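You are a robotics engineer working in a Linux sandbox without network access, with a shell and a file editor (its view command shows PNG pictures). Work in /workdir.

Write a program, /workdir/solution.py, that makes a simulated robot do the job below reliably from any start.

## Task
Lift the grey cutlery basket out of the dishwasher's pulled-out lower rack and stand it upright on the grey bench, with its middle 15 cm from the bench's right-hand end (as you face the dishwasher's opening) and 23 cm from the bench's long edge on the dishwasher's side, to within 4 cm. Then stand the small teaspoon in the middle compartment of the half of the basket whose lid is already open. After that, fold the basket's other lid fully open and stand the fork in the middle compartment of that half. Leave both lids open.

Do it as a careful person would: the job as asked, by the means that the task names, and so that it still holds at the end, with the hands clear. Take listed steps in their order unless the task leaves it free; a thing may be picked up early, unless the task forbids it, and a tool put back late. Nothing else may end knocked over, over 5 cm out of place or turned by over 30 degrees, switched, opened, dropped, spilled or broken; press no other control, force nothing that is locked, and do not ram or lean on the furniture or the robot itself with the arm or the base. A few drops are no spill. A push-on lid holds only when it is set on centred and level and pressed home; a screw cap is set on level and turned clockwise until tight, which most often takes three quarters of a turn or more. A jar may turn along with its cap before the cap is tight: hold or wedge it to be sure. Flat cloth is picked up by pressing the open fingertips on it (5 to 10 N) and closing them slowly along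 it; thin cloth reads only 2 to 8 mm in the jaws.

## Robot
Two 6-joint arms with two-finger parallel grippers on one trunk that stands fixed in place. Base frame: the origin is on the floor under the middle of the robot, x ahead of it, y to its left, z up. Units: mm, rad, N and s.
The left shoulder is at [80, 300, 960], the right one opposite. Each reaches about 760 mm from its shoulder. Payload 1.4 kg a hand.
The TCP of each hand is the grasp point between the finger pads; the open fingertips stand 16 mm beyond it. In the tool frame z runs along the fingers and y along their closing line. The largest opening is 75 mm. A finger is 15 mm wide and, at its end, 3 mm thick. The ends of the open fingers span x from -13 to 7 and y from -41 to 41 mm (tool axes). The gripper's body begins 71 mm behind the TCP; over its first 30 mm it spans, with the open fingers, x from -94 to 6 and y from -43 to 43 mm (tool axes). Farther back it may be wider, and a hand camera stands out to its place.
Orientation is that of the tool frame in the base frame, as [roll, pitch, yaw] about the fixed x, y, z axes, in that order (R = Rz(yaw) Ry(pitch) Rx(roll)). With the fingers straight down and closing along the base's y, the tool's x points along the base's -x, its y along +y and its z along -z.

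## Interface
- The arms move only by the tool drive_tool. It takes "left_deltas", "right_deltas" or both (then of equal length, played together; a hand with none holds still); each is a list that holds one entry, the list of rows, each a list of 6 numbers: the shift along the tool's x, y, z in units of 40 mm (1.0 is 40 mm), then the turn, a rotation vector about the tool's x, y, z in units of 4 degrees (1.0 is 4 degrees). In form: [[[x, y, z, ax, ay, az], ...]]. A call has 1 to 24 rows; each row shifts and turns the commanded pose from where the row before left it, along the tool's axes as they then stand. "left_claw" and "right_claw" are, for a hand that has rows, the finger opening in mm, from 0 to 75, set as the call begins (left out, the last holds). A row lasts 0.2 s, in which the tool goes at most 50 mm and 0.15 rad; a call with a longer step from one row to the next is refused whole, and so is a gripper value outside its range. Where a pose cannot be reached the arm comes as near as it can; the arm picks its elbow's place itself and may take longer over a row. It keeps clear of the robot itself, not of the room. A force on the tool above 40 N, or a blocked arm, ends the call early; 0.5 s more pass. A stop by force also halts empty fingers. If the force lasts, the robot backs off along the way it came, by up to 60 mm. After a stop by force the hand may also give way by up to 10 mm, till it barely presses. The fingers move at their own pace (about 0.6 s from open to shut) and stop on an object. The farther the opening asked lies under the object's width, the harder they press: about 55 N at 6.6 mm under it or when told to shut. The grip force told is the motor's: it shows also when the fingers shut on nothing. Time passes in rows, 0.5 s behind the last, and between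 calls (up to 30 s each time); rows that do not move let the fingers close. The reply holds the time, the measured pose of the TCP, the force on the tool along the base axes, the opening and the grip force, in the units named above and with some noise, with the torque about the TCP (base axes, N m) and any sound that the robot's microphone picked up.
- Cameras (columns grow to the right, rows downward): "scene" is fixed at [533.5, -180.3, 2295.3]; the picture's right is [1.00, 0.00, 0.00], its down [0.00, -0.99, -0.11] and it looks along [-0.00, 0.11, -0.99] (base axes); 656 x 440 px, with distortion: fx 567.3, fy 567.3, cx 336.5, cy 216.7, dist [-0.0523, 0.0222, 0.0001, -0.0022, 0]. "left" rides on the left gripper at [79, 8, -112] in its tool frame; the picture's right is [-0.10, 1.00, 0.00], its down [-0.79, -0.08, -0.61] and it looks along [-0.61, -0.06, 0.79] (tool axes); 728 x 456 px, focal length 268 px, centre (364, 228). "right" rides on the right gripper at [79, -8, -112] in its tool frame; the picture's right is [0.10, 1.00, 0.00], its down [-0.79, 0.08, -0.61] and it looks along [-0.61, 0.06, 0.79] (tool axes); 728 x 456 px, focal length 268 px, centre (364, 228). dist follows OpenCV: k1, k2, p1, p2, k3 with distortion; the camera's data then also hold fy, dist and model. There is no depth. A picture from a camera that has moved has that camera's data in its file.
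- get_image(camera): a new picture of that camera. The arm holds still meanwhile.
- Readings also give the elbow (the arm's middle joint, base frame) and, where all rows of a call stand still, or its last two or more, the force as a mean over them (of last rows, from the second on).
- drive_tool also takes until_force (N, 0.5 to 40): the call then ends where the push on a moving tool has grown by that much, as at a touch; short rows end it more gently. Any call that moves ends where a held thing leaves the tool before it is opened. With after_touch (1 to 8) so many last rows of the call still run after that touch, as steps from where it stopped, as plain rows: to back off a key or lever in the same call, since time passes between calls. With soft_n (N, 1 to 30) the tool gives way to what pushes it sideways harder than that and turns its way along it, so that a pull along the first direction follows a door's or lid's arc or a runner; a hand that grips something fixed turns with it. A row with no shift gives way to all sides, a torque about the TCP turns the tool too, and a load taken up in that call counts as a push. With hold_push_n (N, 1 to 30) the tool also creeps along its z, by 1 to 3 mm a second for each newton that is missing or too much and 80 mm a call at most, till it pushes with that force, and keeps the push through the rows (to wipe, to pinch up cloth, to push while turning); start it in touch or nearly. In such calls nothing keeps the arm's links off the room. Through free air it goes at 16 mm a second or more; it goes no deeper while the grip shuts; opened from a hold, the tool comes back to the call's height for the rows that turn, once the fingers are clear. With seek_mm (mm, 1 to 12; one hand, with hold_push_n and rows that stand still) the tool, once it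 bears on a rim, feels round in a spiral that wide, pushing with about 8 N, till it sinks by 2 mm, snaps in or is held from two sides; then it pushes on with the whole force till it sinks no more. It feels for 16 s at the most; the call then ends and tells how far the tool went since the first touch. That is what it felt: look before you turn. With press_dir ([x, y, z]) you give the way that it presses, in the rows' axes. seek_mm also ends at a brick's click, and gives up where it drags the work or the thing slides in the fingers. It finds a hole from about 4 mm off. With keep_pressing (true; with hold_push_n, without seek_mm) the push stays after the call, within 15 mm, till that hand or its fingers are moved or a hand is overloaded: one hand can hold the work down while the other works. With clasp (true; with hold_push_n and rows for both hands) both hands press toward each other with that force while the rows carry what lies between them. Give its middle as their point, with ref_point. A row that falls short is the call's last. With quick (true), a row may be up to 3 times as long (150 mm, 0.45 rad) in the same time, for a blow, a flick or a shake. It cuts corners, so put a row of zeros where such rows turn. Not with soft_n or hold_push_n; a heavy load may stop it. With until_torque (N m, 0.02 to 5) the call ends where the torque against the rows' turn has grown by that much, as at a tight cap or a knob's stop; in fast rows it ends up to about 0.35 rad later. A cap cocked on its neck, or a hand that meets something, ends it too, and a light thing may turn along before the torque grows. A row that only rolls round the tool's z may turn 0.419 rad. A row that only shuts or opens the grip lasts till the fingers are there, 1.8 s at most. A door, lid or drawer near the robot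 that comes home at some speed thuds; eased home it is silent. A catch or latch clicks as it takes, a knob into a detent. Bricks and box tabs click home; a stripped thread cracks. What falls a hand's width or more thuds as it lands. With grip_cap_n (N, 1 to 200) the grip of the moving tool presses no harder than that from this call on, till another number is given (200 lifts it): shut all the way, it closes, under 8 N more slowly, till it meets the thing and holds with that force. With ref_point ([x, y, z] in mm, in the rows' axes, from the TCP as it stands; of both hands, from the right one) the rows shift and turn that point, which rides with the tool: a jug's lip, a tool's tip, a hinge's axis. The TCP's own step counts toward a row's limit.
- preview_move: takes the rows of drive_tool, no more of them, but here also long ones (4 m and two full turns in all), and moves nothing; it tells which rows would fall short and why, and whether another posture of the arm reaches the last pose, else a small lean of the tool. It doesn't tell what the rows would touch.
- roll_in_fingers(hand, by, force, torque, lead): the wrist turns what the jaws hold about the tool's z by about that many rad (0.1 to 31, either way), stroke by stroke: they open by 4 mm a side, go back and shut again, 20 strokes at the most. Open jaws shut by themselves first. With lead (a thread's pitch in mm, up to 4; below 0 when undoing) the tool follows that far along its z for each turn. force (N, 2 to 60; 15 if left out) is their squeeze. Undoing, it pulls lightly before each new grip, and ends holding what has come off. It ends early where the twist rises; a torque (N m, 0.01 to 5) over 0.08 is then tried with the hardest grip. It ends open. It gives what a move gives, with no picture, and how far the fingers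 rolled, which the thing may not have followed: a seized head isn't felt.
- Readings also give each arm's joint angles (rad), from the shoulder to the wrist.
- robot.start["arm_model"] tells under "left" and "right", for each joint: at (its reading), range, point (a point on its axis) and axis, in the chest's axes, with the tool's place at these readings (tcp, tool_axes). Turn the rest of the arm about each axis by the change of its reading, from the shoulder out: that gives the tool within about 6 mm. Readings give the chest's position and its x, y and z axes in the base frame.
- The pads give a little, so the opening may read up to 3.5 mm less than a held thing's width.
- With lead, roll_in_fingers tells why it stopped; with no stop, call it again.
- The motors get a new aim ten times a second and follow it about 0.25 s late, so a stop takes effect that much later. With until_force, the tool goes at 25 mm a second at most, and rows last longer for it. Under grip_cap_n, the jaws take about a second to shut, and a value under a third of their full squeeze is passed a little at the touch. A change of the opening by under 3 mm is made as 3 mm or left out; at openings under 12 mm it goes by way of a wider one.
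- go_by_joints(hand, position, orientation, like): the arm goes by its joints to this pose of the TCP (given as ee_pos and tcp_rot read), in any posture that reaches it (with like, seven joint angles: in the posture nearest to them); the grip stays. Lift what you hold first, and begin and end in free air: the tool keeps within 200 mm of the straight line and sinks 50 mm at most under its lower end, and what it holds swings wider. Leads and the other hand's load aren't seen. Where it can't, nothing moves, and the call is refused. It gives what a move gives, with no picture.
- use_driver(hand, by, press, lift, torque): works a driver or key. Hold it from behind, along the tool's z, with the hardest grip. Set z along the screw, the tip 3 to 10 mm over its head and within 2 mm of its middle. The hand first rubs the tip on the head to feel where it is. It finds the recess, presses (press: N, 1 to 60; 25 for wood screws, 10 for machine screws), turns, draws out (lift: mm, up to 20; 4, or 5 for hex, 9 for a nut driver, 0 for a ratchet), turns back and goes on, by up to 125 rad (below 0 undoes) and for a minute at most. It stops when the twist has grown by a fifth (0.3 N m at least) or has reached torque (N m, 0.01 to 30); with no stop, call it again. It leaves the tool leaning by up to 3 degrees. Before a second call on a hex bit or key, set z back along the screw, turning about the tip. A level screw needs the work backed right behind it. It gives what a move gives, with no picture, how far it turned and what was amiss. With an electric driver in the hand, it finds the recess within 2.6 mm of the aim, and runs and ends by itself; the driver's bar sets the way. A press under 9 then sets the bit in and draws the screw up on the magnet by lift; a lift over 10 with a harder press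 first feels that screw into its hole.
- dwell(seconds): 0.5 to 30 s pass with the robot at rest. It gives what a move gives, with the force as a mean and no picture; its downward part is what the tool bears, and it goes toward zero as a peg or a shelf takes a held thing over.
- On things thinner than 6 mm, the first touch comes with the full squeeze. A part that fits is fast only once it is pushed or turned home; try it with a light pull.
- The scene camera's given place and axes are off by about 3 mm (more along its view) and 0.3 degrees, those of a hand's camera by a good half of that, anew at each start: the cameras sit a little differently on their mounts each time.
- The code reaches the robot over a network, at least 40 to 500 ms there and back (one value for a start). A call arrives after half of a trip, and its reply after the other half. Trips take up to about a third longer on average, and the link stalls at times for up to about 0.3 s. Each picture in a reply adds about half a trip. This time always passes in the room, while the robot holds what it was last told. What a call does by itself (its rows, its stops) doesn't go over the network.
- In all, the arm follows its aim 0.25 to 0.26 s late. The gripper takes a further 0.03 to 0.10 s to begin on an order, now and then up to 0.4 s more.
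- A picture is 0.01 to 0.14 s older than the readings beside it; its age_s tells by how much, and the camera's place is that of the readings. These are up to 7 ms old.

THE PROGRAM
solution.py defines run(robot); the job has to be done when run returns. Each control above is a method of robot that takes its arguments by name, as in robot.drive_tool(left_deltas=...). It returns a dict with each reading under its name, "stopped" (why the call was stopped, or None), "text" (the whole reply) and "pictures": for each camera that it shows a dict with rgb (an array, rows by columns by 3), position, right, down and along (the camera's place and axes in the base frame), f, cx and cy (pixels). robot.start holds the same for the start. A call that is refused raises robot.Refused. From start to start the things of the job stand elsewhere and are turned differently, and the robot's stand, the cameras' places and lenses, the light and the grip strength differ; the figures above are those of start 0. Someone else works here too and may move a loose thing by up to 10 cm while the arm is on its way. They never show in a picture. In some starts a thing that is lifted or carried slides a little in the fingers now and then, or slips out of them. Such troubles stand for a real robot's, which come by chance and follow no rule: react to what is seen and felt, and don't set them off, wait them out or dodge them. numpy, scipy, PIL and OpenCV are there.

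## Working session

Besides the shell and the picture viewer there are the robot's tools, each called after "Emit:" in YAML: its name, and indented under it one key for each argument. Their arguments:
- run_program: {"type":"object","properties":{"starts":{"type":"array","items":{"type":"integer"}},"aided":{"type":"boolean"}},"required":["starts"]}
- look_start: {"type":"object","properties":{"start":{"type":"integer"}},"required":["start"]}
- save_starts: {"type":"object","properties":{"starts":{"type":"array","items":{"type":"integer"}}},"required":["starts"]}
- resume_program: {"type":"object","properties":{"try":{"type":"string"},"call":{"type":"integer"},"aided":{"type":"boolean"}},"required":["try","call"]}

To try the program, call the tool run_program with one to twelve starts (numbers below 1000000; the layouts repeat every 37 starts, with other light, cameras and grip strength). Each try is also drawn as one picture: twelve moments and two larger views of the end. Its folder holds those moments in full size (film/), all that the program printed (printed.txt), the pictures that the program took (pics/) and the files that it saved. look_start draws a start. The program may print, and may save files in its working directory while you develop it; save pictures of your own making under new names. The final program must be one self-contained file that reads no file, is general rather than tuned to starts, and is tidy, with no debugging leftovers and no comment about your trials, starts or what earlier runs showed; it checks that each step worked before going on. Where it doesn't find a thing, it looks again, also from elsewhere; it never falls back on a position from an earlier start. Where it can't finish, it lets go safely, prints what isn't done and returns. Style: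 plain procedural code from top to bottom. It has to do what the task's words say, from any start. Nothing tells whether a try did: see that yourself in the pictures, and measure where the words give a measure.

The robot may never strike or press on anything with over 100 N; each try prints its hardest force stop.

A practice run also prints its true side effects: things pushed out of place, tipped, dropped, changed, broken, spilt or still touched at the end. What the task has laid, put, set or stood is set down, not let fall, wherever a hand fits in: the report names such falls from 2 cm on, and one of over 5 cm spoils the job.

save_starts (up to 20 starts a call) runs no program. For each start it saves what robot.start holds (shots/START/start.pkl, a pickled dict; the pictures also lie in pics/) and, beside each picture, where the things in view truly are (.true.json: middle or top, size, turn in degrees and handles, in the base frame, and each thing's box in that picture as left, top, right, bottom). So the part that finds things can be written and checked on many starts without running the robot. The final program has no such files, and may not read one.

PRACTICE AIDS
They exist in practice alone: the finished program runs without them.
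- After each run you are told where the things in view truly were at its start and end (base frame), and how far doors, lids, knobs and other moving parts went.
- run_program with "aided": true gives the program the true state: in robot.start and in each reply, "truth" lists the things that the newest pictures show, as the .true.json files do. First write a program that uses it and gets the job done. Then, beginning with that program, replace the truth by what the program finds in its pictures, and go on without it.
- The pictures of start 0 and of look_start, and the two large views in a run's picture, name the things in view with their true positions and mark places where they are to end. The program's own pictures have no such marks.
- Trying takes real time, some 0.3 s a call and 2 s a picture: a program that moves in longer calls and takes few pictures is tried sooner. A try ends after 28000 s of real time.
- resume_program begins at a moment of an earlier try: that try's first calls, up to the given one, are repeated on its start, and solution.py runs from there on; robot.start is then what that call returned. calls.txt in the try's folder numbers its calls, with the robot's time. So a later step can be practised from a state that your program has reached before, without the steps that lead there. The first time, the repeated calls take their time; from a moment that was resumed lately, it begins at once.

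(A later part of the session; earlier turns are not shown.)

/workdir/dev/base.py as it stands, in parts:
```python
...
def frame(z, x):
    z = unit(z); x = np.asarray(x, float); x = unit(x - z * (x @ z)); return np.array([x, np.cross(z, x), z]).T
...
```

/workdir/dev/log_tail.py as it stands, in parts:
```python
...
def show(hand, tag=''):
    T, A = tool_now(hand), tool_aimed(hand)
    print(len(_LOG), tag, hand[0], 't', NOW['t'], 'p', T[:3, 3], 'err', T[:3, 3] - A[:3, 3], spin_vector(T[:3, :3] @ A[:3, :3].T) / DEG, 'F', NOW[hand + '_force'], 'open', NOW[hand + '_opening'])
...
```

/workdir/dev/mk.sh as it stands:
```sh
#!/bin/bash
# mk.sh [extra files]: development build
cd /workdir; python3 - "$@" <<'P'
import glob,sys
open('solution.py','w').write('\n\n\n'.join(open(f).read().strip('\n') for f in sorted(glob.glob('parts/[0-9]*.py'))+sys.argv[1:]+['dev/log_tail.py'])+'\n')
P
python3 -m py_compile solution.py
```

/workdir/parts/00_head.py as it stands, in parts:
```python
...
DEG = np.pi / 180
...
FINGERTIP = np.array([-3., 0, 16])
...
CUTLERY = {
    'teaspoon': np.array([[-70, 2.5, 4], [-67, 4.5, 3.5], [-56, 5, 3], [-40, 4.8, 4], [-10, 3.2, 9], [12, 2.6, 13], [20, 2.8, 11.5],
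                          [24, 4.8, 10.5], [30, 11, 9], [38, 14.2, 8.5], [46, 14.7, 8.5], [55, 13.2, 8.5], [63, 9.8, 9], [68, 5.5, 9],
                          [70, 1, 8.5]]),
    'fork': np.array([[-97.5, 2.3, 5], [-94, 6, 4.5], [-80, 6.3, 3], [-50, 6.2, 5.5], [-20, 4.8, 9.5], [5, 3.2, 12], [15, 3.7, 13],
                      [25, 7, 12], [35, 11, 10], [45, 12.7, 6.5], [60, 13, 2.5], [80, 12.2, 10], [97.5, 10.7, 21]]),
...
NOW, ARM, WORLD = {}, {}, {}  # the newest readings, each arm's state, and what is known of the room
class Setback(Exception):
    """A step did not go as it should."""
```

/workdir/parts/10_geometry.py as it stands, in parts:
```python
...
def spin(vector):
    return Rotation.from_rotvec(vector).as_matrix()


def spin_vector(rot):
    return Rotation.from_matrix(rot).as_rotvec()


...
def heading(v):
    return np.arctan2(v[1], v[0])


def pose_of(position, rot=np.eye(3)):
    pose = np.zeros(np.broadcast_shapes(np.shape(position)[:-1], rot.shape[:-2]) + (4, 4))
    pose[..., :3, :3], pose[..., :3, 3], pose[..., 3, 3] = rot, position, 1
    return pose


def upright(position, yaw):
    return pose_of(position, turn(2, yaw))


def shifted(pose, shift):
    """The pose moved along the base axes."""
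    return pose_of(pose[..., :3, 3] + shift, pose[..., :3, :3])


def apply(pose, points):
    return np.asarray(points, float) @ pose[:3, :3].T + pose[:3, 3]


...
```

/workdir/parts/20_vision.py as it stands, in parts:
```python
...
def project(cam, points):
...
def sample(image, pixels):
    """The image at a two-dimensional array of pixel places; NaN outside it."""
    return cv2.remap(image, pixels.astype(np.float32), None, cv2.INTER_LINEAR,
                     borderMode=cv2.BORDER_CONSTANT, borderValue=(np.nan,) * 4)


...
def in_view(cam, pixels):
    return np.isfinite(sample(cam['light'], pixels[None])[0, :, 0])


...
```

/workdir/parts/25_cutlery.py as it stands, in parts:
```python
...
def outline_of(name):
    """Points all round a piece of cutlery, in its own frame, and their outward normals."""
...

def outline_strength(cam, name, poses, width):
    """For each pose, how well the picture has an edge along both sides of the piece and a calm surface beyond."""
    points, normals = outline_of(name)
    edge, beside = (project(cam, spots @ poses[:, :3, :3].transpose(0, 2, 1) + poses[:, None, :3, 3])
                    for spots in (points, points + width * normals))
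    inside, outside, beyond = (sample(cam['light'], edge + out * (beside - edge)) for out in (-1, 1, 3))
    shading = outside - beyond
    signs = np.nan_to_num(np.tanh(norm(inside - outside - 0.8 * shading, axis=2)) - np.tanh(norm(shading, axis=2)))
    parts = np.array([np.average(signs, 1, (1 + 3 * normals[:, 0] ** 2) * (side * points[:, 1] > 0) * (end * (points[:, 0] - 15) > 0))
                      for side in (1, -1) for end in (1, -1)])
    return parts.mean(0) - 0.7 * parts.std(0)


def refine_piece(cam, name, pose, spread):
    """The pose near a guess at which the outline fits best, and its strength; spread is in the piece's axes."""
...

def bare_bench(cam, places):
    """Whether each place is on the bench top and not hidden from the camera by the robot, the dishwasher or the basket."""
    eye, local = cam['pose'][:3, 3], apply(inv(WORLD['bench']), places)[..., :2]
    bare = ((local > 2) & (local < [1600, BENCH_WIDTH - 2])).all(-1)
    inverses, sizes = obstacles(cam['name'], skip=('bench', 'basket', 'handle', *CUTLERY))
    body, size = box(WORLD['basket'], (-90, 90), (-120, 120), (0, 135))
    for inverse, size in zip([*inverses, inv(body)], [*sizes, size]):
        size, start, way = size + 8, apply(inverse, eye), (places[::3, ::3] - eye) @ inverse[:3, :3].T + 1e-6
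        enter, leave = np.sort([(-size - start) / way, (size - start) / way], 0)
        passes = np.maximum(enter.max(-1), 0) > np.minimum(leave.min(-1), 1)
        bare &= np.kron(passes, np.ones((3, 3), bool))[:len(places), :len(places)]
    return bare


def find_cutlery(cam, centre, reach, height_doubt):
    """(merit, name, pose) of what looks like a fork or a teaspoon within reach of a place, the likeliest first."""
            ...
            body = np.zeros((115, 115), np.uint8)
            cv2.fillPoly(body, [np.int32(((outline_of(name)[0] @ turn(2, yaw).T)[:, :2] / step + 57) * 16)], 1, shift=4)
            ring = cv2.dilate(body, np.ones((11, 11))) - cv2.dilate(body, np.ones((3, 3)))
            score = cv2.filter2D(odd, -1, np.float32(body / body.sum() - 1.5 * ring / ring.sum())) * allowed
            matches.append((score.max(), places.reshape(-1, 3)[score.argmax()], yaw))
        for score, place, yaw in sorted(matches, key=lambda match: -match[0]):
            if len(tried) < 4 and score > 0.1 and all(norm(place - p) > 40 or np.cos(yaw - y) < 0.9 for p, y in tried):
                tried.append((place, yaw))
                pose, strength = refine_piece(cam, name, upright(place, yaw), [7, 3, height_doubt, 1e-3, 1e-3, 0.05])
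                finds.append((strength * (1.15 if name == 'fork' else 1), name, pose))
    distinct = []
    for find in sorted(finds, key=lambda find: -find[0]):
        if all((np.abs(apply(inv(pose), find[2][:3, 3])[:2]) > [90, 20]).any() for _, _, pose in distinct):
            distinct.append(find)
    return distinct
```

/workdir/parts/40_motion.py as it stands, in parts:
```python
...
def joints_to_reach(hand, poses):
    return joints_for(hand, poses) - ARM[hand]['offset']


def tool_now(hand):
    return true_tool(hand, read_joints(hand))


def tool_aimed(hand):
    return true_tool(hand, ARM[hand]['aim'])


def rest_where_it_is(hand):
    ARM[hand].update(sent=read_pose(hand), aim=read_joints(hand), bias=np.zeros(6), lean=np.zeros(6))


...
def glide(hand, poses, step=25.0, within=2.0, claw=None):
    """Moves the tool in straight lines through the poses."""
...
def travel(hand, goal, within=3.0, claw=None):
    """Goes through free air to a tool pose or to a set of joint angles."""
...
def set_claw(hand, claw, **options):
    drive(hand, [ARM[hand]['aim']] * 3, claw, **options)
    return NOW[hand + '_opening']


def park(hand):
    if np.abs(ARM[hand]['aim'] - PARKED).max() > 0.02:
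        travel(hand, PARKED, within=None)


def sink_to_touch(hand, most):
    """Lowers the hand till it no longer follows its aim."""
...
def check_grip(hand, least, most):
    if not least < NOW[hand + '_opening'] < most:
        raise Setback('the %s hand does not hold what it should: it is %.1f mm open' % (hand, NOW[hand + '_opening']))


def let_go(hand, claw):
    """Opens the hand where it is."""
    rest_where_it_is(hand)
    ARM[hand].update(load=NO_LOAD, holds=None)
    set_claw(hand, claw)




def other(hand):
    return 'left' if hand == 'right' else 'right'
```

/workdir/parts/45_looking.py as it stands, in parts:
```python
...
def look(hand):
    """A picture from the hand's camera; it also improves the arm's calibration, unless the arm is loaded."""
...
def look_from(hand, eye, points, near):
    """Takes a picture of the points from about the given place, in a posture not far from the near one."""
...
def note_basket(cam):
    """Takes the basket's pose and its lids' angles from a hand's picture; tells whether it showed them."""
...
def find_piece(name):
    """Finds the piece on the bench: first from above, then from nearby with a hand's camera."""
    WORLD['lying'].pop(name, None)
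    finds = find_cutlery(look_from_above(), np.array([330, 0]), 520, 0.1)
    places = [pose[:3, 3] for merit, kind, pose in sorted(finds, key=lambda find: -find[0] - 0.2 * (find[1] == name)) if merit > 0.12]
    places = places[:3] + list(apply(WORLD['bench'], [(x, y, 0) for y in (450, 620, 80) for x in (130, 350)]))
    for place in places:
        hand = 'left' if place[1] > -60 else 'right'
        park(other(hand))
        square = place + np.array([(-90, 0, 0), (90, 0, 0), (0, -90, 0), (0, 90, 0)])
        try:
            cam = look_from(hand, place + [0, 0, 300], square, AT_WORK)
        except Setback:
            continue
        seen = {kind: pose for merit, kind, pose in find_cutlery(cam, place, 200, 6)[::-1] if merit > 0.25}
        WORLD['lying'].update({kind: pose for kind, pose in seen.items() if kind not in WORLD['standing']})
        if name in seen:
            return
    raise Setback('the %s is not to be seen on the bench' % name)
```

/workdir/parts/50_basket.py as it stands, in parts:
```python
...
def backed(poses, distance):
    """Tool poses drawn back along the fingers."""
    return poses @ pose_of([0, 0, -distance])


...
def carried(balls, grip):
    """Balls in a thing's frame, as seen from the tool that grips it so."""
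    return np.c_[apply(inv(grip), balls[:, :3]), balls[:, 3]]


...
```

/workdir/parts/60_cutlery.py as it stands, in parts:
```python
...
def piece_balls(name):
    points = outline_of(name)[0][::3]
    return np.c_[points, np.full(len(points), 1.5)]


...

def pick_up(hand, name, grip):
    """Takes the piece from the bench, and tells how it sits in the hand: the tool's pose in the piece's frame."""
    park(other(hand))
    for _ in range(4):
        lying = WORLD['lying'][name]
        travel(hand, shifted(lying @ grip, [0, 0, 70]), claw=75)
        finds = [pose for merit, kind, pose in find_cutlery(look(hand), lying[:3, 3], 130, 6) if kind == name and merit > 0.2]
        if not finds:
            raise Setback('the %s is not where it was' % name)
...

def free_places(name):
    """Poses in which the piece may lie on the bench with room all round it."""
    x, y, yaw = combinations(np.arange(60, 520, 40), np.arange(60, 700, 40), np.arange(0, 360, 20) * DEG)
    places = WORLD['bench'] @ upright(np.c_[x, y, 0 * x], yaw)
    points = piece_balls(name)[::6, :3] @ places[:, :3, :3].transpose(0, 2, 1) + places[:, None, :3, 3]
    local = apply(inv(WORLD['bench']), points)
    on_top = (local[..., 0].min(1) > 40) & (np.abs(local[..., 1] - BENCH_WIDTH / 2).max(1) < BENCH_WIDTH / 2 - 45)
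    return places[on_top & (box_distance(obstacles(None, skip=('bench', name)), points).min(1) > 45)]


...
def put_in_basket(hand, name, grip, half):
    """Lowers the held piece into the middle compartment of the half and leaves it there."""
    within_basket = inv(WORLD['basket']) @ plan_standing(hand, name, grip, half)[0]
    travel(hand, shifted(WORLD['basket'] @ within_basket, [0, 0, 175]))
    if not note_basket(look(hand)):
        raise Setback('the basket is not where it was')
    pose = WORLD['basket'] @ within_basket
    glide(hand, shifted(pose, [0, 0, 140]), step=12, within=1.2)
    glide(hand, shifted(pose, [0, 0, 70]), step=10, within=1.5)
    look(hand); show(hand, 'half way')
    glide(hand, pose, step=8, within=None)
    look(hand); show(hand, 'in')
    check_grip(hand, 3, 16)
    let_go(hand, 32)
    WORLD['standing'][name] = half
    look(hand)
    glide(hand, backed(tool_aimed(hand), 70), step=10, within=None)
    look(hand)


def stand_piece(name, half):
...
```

```bash
cd /workdir; python3 - <<'E'
s=open('parts/25_cutlery.py').read()
a=s.index("def outline_strength");b=s.index("def bare_bench")
s=s[:a]+'''def outline_strength(cam, points, normals, poses, width):
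    """For each pose, how well the picture has an edge all along the outline and a calm surface beyond."""
    edge, beside = (project(cam, spots @ poses[:, :3, :3].transpose(0, 2, 1) + poses[:, None, :3, 3])
                    for spots in (points, points + width * normals))
    inside, outside, beyond = (sample(cam['light'], edge + out * (beside - edge)) for out in (-1, 1, 3))
    shading = outside - beyond
    signs = np.nan_to_num(np.tanh(norm(inside - outside - 0.8 * shading, axis=2)) - np.tanh(norm(shading, axis=2)))
    headward = points[:, 0] > np.percentile(points[:, 0], 58)
    parts = np.array([np.average(signs, 1, 1e-6 + (1 + 3 * normals[:, 0] ** 2) * (side * points[:, 1] > 0) * end)
                      for side in (1, -1) for end in (headward, ~headward)])
    return parts.mean(0) - 0.7 * parts.std(0)


def fit_outline(cam, points, normals, pose, spread):
    """The pose near a guess at which the outline fits best, and its strength; spread is in the pose's axes."""
    pixel = norm(pose[:3, 3] - cam['pose'][:3, 3]) / cam['lens'][0, 0]
    random, middle, deviation = np.random.default_rng(0), np.zeros(6), np.diag(spread)
    for width in np.geomspace(max(2.6, pixel), np.clip(2 * pixel, 1, max(1.65, pixel)), 9):
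        tries = middle + random.normal(size=(400, 6)) @ deviation
        strength = outline_strength(cam, points, normals, pose @ pose_of(tries[:, :3], spin(tries[:, 3:])), width)
        best = tries[np.argsort(0.002 * np.square(tries / spread).sum(1) - strength)[:30]]
        middle, deviation = best.mean(0), np.linalg.cholesky(np.cov(best.T) + np.diag(np.square(spread)) * 1e-4).T
    pose = pose @ pose_of(middle[:3], spin(middle[3:]))
    return pose, outline_strength(cam, points, normals, pose[None], width)[0]


def track_piece(cam, name, pose, pivot, spread):
    """Like fit_outline, for as much of a piece as is in view; spread is about a pivot in the piece's frame."""
    points, normals = outline_of(name)
    seen = in_view(cam, project(cam, apply(pose, points + 5 * normals))) & in_view(cam, project(cam, apply(pose, points + [6, 0, 0])))
    if seen.sum() < 30:
        return pose, 0
    found, strength = fit_outline(cam, points[seen] - pivot, normals[seen], pose @ pose_of(pivot), spread)
    return found @ pose_of(-pivot), strength


'''+s[b:]
s=s.replace("refine_piece(cam, name, upright(place, yaw),","fit_outline(cam, *outline_of(name), upright(place, yaw),")
open('parts/25_cutlery.py','w').write(s)

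s=open('parts/40_motion.py').read()
s=s.replace('''    """Opens the hand where it is."""
    rest_where_it_is(hand)
''','')
s=s.replace("\n\n\n\n\ndef other","\n\n\ndef other")
open('parts/40_motion.py','w').write(s)

s=open('parts/45_looking.py').read()
s=s.replace("if merit > 0.25}","if merit > 0.26}")
open('parts/45_looking.py','w').write(s)

s=open('parts/60_cutlery.py').read()
a=s.index("def pick_up");b=s.index("def free_places")
s=s[:a]+'''def check_piece(hand, name, grip):
    """Looks how the piece sits in the hand, and gives the tool's pose in the piece's frame."""
    check_grip(hand, 3, 16)
    cam = look(hand)
    tool = cam['pose'] @ inv(ARM[hand]['mount'])
    pose, strength = track_piece(cam, name, tool @ inv(grip), apply(grip, FINGERTIP), [6, 1.5, 1, 0.03, 0.08, 0.03])
    change = inv(tool @ inv(grip)) @ pose
    print('in hand', round(float(strength), 2), change[:3, 3], spin_vector(change[:3, :3]) / DEG, 'tip', apply(change, CUTLERY[name][-1] * [1, 0, 1]) - CUTLERY[name][-1] * [1, 0, 1])
    return grip


def pick_up(hand, name, grip):
    """Takes the piece from the bench, and tells how it sits in the hand: the tool's pose in the piece's frame."""
    park(other(hand))
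    lying = WORLD['lying'][name]
    over = shifted(lying @ grip, [0, 0, 70])
    set_claw(hand, 75)
    cam = look_from(hand, (over @ ARM[hand]['mount'])[:3, 3], apply(lying, CUTLERY[name][[0, -1]] * [1.1, 0, 1]), joints_to_reach(hand, over))
    finds = [pose for merit, kind, pose in find_cutlery(cam, lying[:3, 3], 130, 7) if kind == name and merit > 0.22]
    if not finds:
        raise Setback('the %s is not where it was' % name)
    WORLD['lying'][name] = lying = finds[0]
    print(name, 'seen', lying[:3, 3], heading(lying[:, 0]) / DEG)
    travel(hand, shifted(lying @ grip, [0, 0, 45]), claw=50)
    glide(hand, shifted(lying @ grip, [0, 0, 24]), step=12, within=1.5)
    lying, strength = track_piece(look(hand), name, lying, np.zeros(3), [4, 3, 4, 1e-3, 1e-3, 0.03])
    print(name, 'tracked', lying[:3, 3], heading(lying[:, 0]) / DEG, strength)
    if strength < 0.2:
        raise Setback('the %s is not where it was' % name)
    glide(hand, shifted(lying @ grip, [0, 0, 14]), step=12, within=1.5)
    sink_to_touch(hand, 44)
    show(hand, 'touch')
    set_claw(hand, 0)
    show(hand, 'shut')
    check_grip(hand, 3, 16)
    print('sits', (inv(lying) @ tool_now(hand))[:3, 3], grip[:3, 3])
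    del WORLD['lying'][name]
    ARM[hand].update(load=carried(piece_balls(name), grip), holds=name)
    check_piece(hand, name, grip)
    glide(hand, shifted(tool_aimed(hand), [0, 0, 80]), step=12)
    return check_piece(hand, name, grip)


def lay_down(hand, name, grip, place):
    travel(hand, shifted(place @ grip, [0, 0, 60]))
    glide(hand, shifted(place @ grip, [0, 0, 22]), step=12)
    check_grip(hand, 3, 16)
    sink_to_touch(hand, 56)
    let_go(hand, 40)
    WORLD['lying'][name] = place
    glide(hand, shifted(tool_aimed(hand), [0, 0, 70]), step=15, within=None)


'''+s[b:]
s=s.replace("""    glide(hand, pose, step=8, within=None)
    look(hand); show(hand, 'in')
    check_grip(hand, 3, 16)
    let_go(hand, 32)""","""    glide(hand, shifted(pose, [0, 0, 8]), step=8, within=None)
    look(hand); show(hand, 'in')
    sink_to_touch(hand, 40)
    show(hand, 'touch %s' % (inv(WORLD['basket']) @ tool_now(hand) @ inv(grip) @ [CUTLERY[name][-1, 0], 0, CUTLERY[name][-1, 2], 1]))
    check_grip(hand, 3, 16)
    let_go(hand, 28)""")
s=s.replace("""    if not note_basket(look(hand)):
        raise Setback('the basket is not where it was')
    pose =""","""    check_piece(hand, name, grip)
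    if not note_basket(look(hand)):
        raise Setback('the basket is not where it was')
    pose =""")
s=s.replace("""    glide(hand, backed(tool_aimed(hand), 70), step=10, within=None)
    look(hand)""","""    glide(hand, backed(tool_aimed(hand), 70), step=10, within=None)
    look(hand)
    glide(hand, shifted(tool_aimed(hand), [0, 0, 90]), step=20, within=None)
    look(hand)""")
open('parts/60_cutlery.py','w').write(s)
E
dev/mk.sh
```

```text
(no output)
```

Emit:
run_program:
  starts: [21]
  aided: true

```text
start 21: the program ran to its end; ended at 241 s after 157 calls; force stops 0; side effects: none; picture: runs/013_start21/film.png
truly, at the start (base frame, mm): cutlery basket middle [696.0, -236.0, 946.0], turned 165.0 degrees; loading bench top [1000.0, 85.0, 710.0], turned -180.0 degrees; teaspoon middle [476.0, 231.0, 717.0], turned -117.0 degrees; right basket lid middle [649.0, -224.0, 965.0], turned to -0.0 degrees (shut 0.0, open 86.0); fork middle [309.0, 191.0, 721.0], turned 81.0 degrees; basket middle right well top [659.0, -226.0, 840.0], turned 165.0 degrees; steel dishwasher lower rack middle [710.0, -292.0, 880.0], slid to 525.0 (shut 0.0, open 525.0); left basket lid middle [710.0, -240.0, 1001.0], turned to 86.0 degrees (shut 0.0, open 86.0); steel dishwasher door middle [717.0, -266.0, 764.0], turned to 90.0 degrees (shut 0.0, open 90.0)
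truly, at the end (base frame, mm): cutlery basket middle [332.0, -31.0, 819.0], turned -101.0 degrees; loading bench top [1000.0, 85.0, 710.0], turned -180.0 degrees; teaspoon middle [353.0, 3.0, 780.0], turned 71.0 degrees; basket middle left well top [339.0, 7.0, 713.0], turned -101.0 degrees; right basket lid middle [329.0, -45.0, 874.0], turned to 86.0 degrees (shut 0.0, open 86.0); fork middle [304.0, 176.0, 721.0], turned 79.0 degrees; basket middle right well top [324.0, -69.0, 713.0], turned -101.0 degrees; left basket lid middle [335.0, -16.0, 874.0], turned to 86.0 degrees (shut 0.0, open 86.0)
truly, parts that move: right basket lid turns from 0 (shut) to 86 (open) degrees: -0 at the start, -0 to 86 on the way, 86 at the end; steel dishwasher lower rack slides from 0 (shut) to 525 (open) mm: 525 at the start, 525 to 525 on the way, 525 at the end; left basket lid turns from 0 (shut) to 86 (open) degrees: 86 at the start, 84.7 to 86 on the way, 86 at the end; steel dishwasher door turns from 0 (shut) to 90 (open) degrees: 90 at the start, 90 to 90 on the way, 90 at the end; steel dishwasher tablet cover slides from 0 (shut) to 66 (open) mm: 66 at the start, 66 to 66 on the way, 66 at the end; steel dishwasher cover release key slides from 0 (shut) to 2 (open) mm: -0 at the start, -0 to -0 on the way, -0 at the end
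een [485.2 255.5 716.7] -79.47998534255296
teaspoon tracked [478.9 258.2 721. ] -81.77168332219509 0.24865444316390162
93 touch l t 140.9 p [473.  311.7 734.9] err [1.7 1.2 5. ] [-0.1 -0.2 -0.3] F [-5.8, -1.5, 5.0] open 49.8
94 shut l t 142.5 p [474.6 312.4 735.2] err [3.3 1.9 5.3] [-0.5 -0.5 -0.2] F [-0.4, 0.4, 3.8] open 7.8
sits [-54.3   3.6  14.1] [-52.9   0.   18.8]
in hand 0.24 [ 0.2 -0.4  7.2] [-0.7 -8.3 -1.1] tip [-1.8 -1.6 17.3]
in hand 0.65 [7.1 1.  0.5] [0.5 0.1 0.4] tip [7.1 1.5 0.4]
in hand 0.25 [ 4.   1.2 -2.5] [-2.8  2.   0.4] tip [ 4.3  2.  -5. ]
111 half way l t 162.1 p [355.3  20.9 913.6] err [-0.1 -0.2 -0.3] [0.1 0.3 0. ] F [-4.1, 2.0, -2.1] open 7.8
113 in l t 164.4 p [358.1  19.6 855.7] err [ 2.7 -1.5  3.8] [0.  0.1 0.1] F [2.1, 0.2, 0.9] open 7.8
117 touch [-55.7  15.4  13.7   1. ] l t 167.7 p [359.4  18.5 842.9] err [ 4.  -2.6  7. ] [-0.4 -0.4  0.1] F [0.3, 0.5, 3.2] open 7.8
fork right marks [-138.1 -137.3 -136.9]
lay ready fork 15.341178894042969 left [399.2 178.  710. ] 0.2000000000000003 [-0.3  0.  -0.9]
fork seen [315.4 191.4 713.3] 80.71118581880322
fork tracked [312.7 191.3 716.6] 81.36227485295201 0.3902263245729513
154 touch l t 236.8 p [308.6 164.9 732.3] err [-0.3 -1.4  7.2] [-0.5  0.4 -0.3] F [-3.6, 1.3, 9.4] open 49.7
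155 shut l t 238.3 p [310.1 164.7 732.2] err [ 1.2 -1.5  7.1] [-1.2  0.2 -0.3] F [-2.1, 2.4, 8.5] open 7.8
sits [-26.7  -1.4  15.5] [-25.3   0.   18.5]
in hand 0.22 [-1.   0.1 -2.2] [0.3 4.4 0. ] tip [ 0.4  0.  -9.8]
Traceback (most recent call last):
  File "solution.py", line 1254, in run
    try: _run(_Spy(robot))
         ~~~~^^^^^^^^^^^^^
  File "solution.py", line 1230, in run
    stand_piece('fork', 1)
    ~~~~~~~~~~~^^^^^^^^^^^
  File "solution.py", line 1211, in stand_piece
    lay_ready(name, hand)
    ~~~~~~~~~^^^^^^^^^^^^
  File "solution.py", line 1171, in lay_ready
    lay_down(hand, name, pick_up(hand, name, grip), place)
                         ~~~~~~~^^^^^^^^^^^^^^^^^^
  File "solution.py", line 1130, in pick_up
    glide(hand, shifted(tool_aimed(hand), [0, 0, 80]), step=12)
    ~~~~~^^^^^^^^^^^^^^^^^^^^^^^^^^^^^^^^^^^^^^^^^^^^^^^^^^^^^^
  File "solution.py", line 694, in glide
    drive(hand, way, claw)
    ~~~~~^^^^^^^^^^^^^^^^^
  File "solution.py", line 672, in drive
    raise Setback('the %s arm was stopped: %s' % (hand, NOW['stopped']))
<run_path>.Setback: the left arm was stopped: stopped in row 7 (left hand): the held thing left the tool; the commanded pose is now the measured one
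```

```bash
cd /workdir; head -30 runs/013*/printed.txt | tail -22; python3 dev/v1.py 13 15: 0.62 | cut -c1-150
```

```text
teaspoon left marks [-205.2  -58.1  -25.1]
lay ready teaspoon 59.906951904296875 left [478.9 258.2 710. ] -79.80000000000003 [ 0.  0. -1.]
teaspoon seen [493.3 229.9 717.3] -117.5025514404896
teaspoon tracked [490.9 229.4 719. ] -117.88958533573594 0.3940597985787978
61 touch l t 108.0 p [503.  252.5 735. ] err [0.4 1.  6. ] [-0.3 -0.4 -0. ] F [-1.7, -0.5, 3.6] open 49.8
62 shut l t 109.5 p [504.4 252.3 735. ] err [1.8 0.8 6. ] [-0.3 -0.4 -0. ] F [-0.9, -0.9, 3.7] open 6.7
sits [-26.5   1.2  16. ] [-25.   0.  16.]
in hand 0.41 [5.  0.1 3.3] [-0.8 -6.8 -1.4] tip [ 3.5 -1.5 11.5]
in hand 0.65 [-0.2  0.3 -1.2] [0. 3. 1.] tip [ 0.2  1.6 -4.9]
teaspoon left marks [92.  95.6 98.6]
teaspoon seen [485.2 255.5 716.7] -79.47998534255296
teaspoon tracked [478.9 258.2 721. ] -81.77168332219509 0.24865444316390162
93 touch l t 140.9 p [473.  311.7 734.9] err [1.7 1.2 5. ] [-0.1 -0.2 -0.3] F [-5.8, -1.5, 5.0] open 49.8
94 shut l t 142.5 p [474.6 312.4 735.2] err [3.3 1.9 5.3] [-0.5 -0.5 -0.2] F [-0.4, 0.4, 3.8] open 7.8
sits [-54.3   3.6  14.1] [-52.9   0.   18.8]
in hand 0.24 [ 0.2 -0.4  7.2] [-0.7 -8.3 -1.1] tip [-1.8 -1.6 17.3]
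in hand 0.65 [7.1 1.  0.5] [0.5 0.1 0.4] tip [7.1 1.5 0.4]
in hand 0.25 [ 4.   1.2 -2.5] [-2.8  2.   0.4] tip [ 4.3  2.  -5. ]
111 half way l t 162.1 p [355.3  20.9 913.6] err [-0.1 -0.2 -0.3] [0.1 0.3 0. ] F [-4.1, 2.0, -2.1] open 7.8
113 in l t 164.4 p [358.1  19.6 855.7] err [ 2.7 -1.5  3.8] [0.  0.1 0.1] F [2.1, 0.2, 0.9] open 7.8
117 touch [-55.7  15.4  13.7   1. ] l t 167.7 p [359.4  18.5 842.9] err [ 4.  -2.6  7. ] [-0.4 -0.4  0.1] F [0.3, 0.5, 3.2] open 7.8
fork right marks [-138.1 -137.3 -136.9]
15 84 left ['look'] B [334.  -33.2 711.2] -101.0 [ 1.8 88.8] [-0.1 -4.   4.9 -6.8 -0.6 -1.9]
16 95 left ['check_piece', 'look'] B [334.  -33.2 711.2] -101.0 [ 1.8 88.8] [-0.1 -4.   4.9 -6.8 -0.6 -1.9]
17 98 left ['check_piece', 'look'] B [334.  -33.2 711.2] -101.0 [ 1.8 88.8] [-0.1 -4.   4.9 -6.8 -0.6 -1.9]
18 101 left ['check_piece', 'look'] B [334.  -33.2 711.2] -101.0 [ 1.8 88.8] [-0.1 -4.   4.9 -6.8 -0.6 -1.9]
19 102 left ['look'] B [341.4 -23.4 706.5] -101.5 [ 1.8 88.8] [-0.1 -4.   4.9 -6.8 -0.6 -1.9]
20 111 left ['look'] B [341.4 -23.4 706.5] -101.5 [ 1.8 88.8] [-0.1 -4.   4.9 -6.8 -0.6 -1.9]
21 113 left ['look'] B [341.4 -23.4 706.5] -101.5 [ 1.8 88.8] [-0.1 -4.   4.9 -6.8 -0.6 -1.9]
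22 119 left ['look'] B [341.4 -23.4 706.5] -101.5 [ 1.8 88.8] [ 0.1 -3.9  4.8 -6.7 -0.7 -1.7]
23 121 left ['look'] B [341.4 -23.4 706.5] -101.5 [ 1.8 88.8] [ 0.1 -3.9  4.8 -6.7 -0.8 -1.7]
24 123 left ['look'] B [341.4 -23.4 706.5] -101.5 [ 1.8 88.8] [ 0.1 -3.9  4.8 -6.7 -0.8 -1.7]
25 126 right ['look_from', 'look'] B [329.4 -34.8 713.5] -101.3 [ 0.2 90.2] [ 0.5  3.2 -3.7  5.2  0.9  0.4]
26 135 right ['look_from', 'look'] B [329.7 -34.9 714.7] -101.3 [87.2 85.8] [ 0.6  3.2 -3.7  5.3  1.   0.4]
27 137 scene ['look_from_above'] B [329.7 -34.9 714.7] -101.3 [87.2 85.8] 
28 139 left ['look_from', 'look'] B [329.7 -34.9 714.7] -101.3 [87.2 85.8] [ 0.1 -3.9  4.8 -6.7 -0.8 -1.6]
29 143 left ['pick_up', 'look_from', 'look'] B [329.7 -34.9 714.7] -101.3 [87.2 85.8] [ 0.1 -3.9  4.7 -6.6 -0.8 -1.7]
30 147 left ['pick_up', 'look'] B [329.7 -34.9 714.7] -101.3 [87.2 85.8] [ 0.1 -3.9  4.7 -6.6 -0.8 -1.7]
31 156 left ['pick_up', 'check_piece', 'look'] B [329.7 -34.9 714.7] -101.3 [87.2 85.8] [ 0.1 -3.9  4.7 -6.6 -0.8 -1.7]
```

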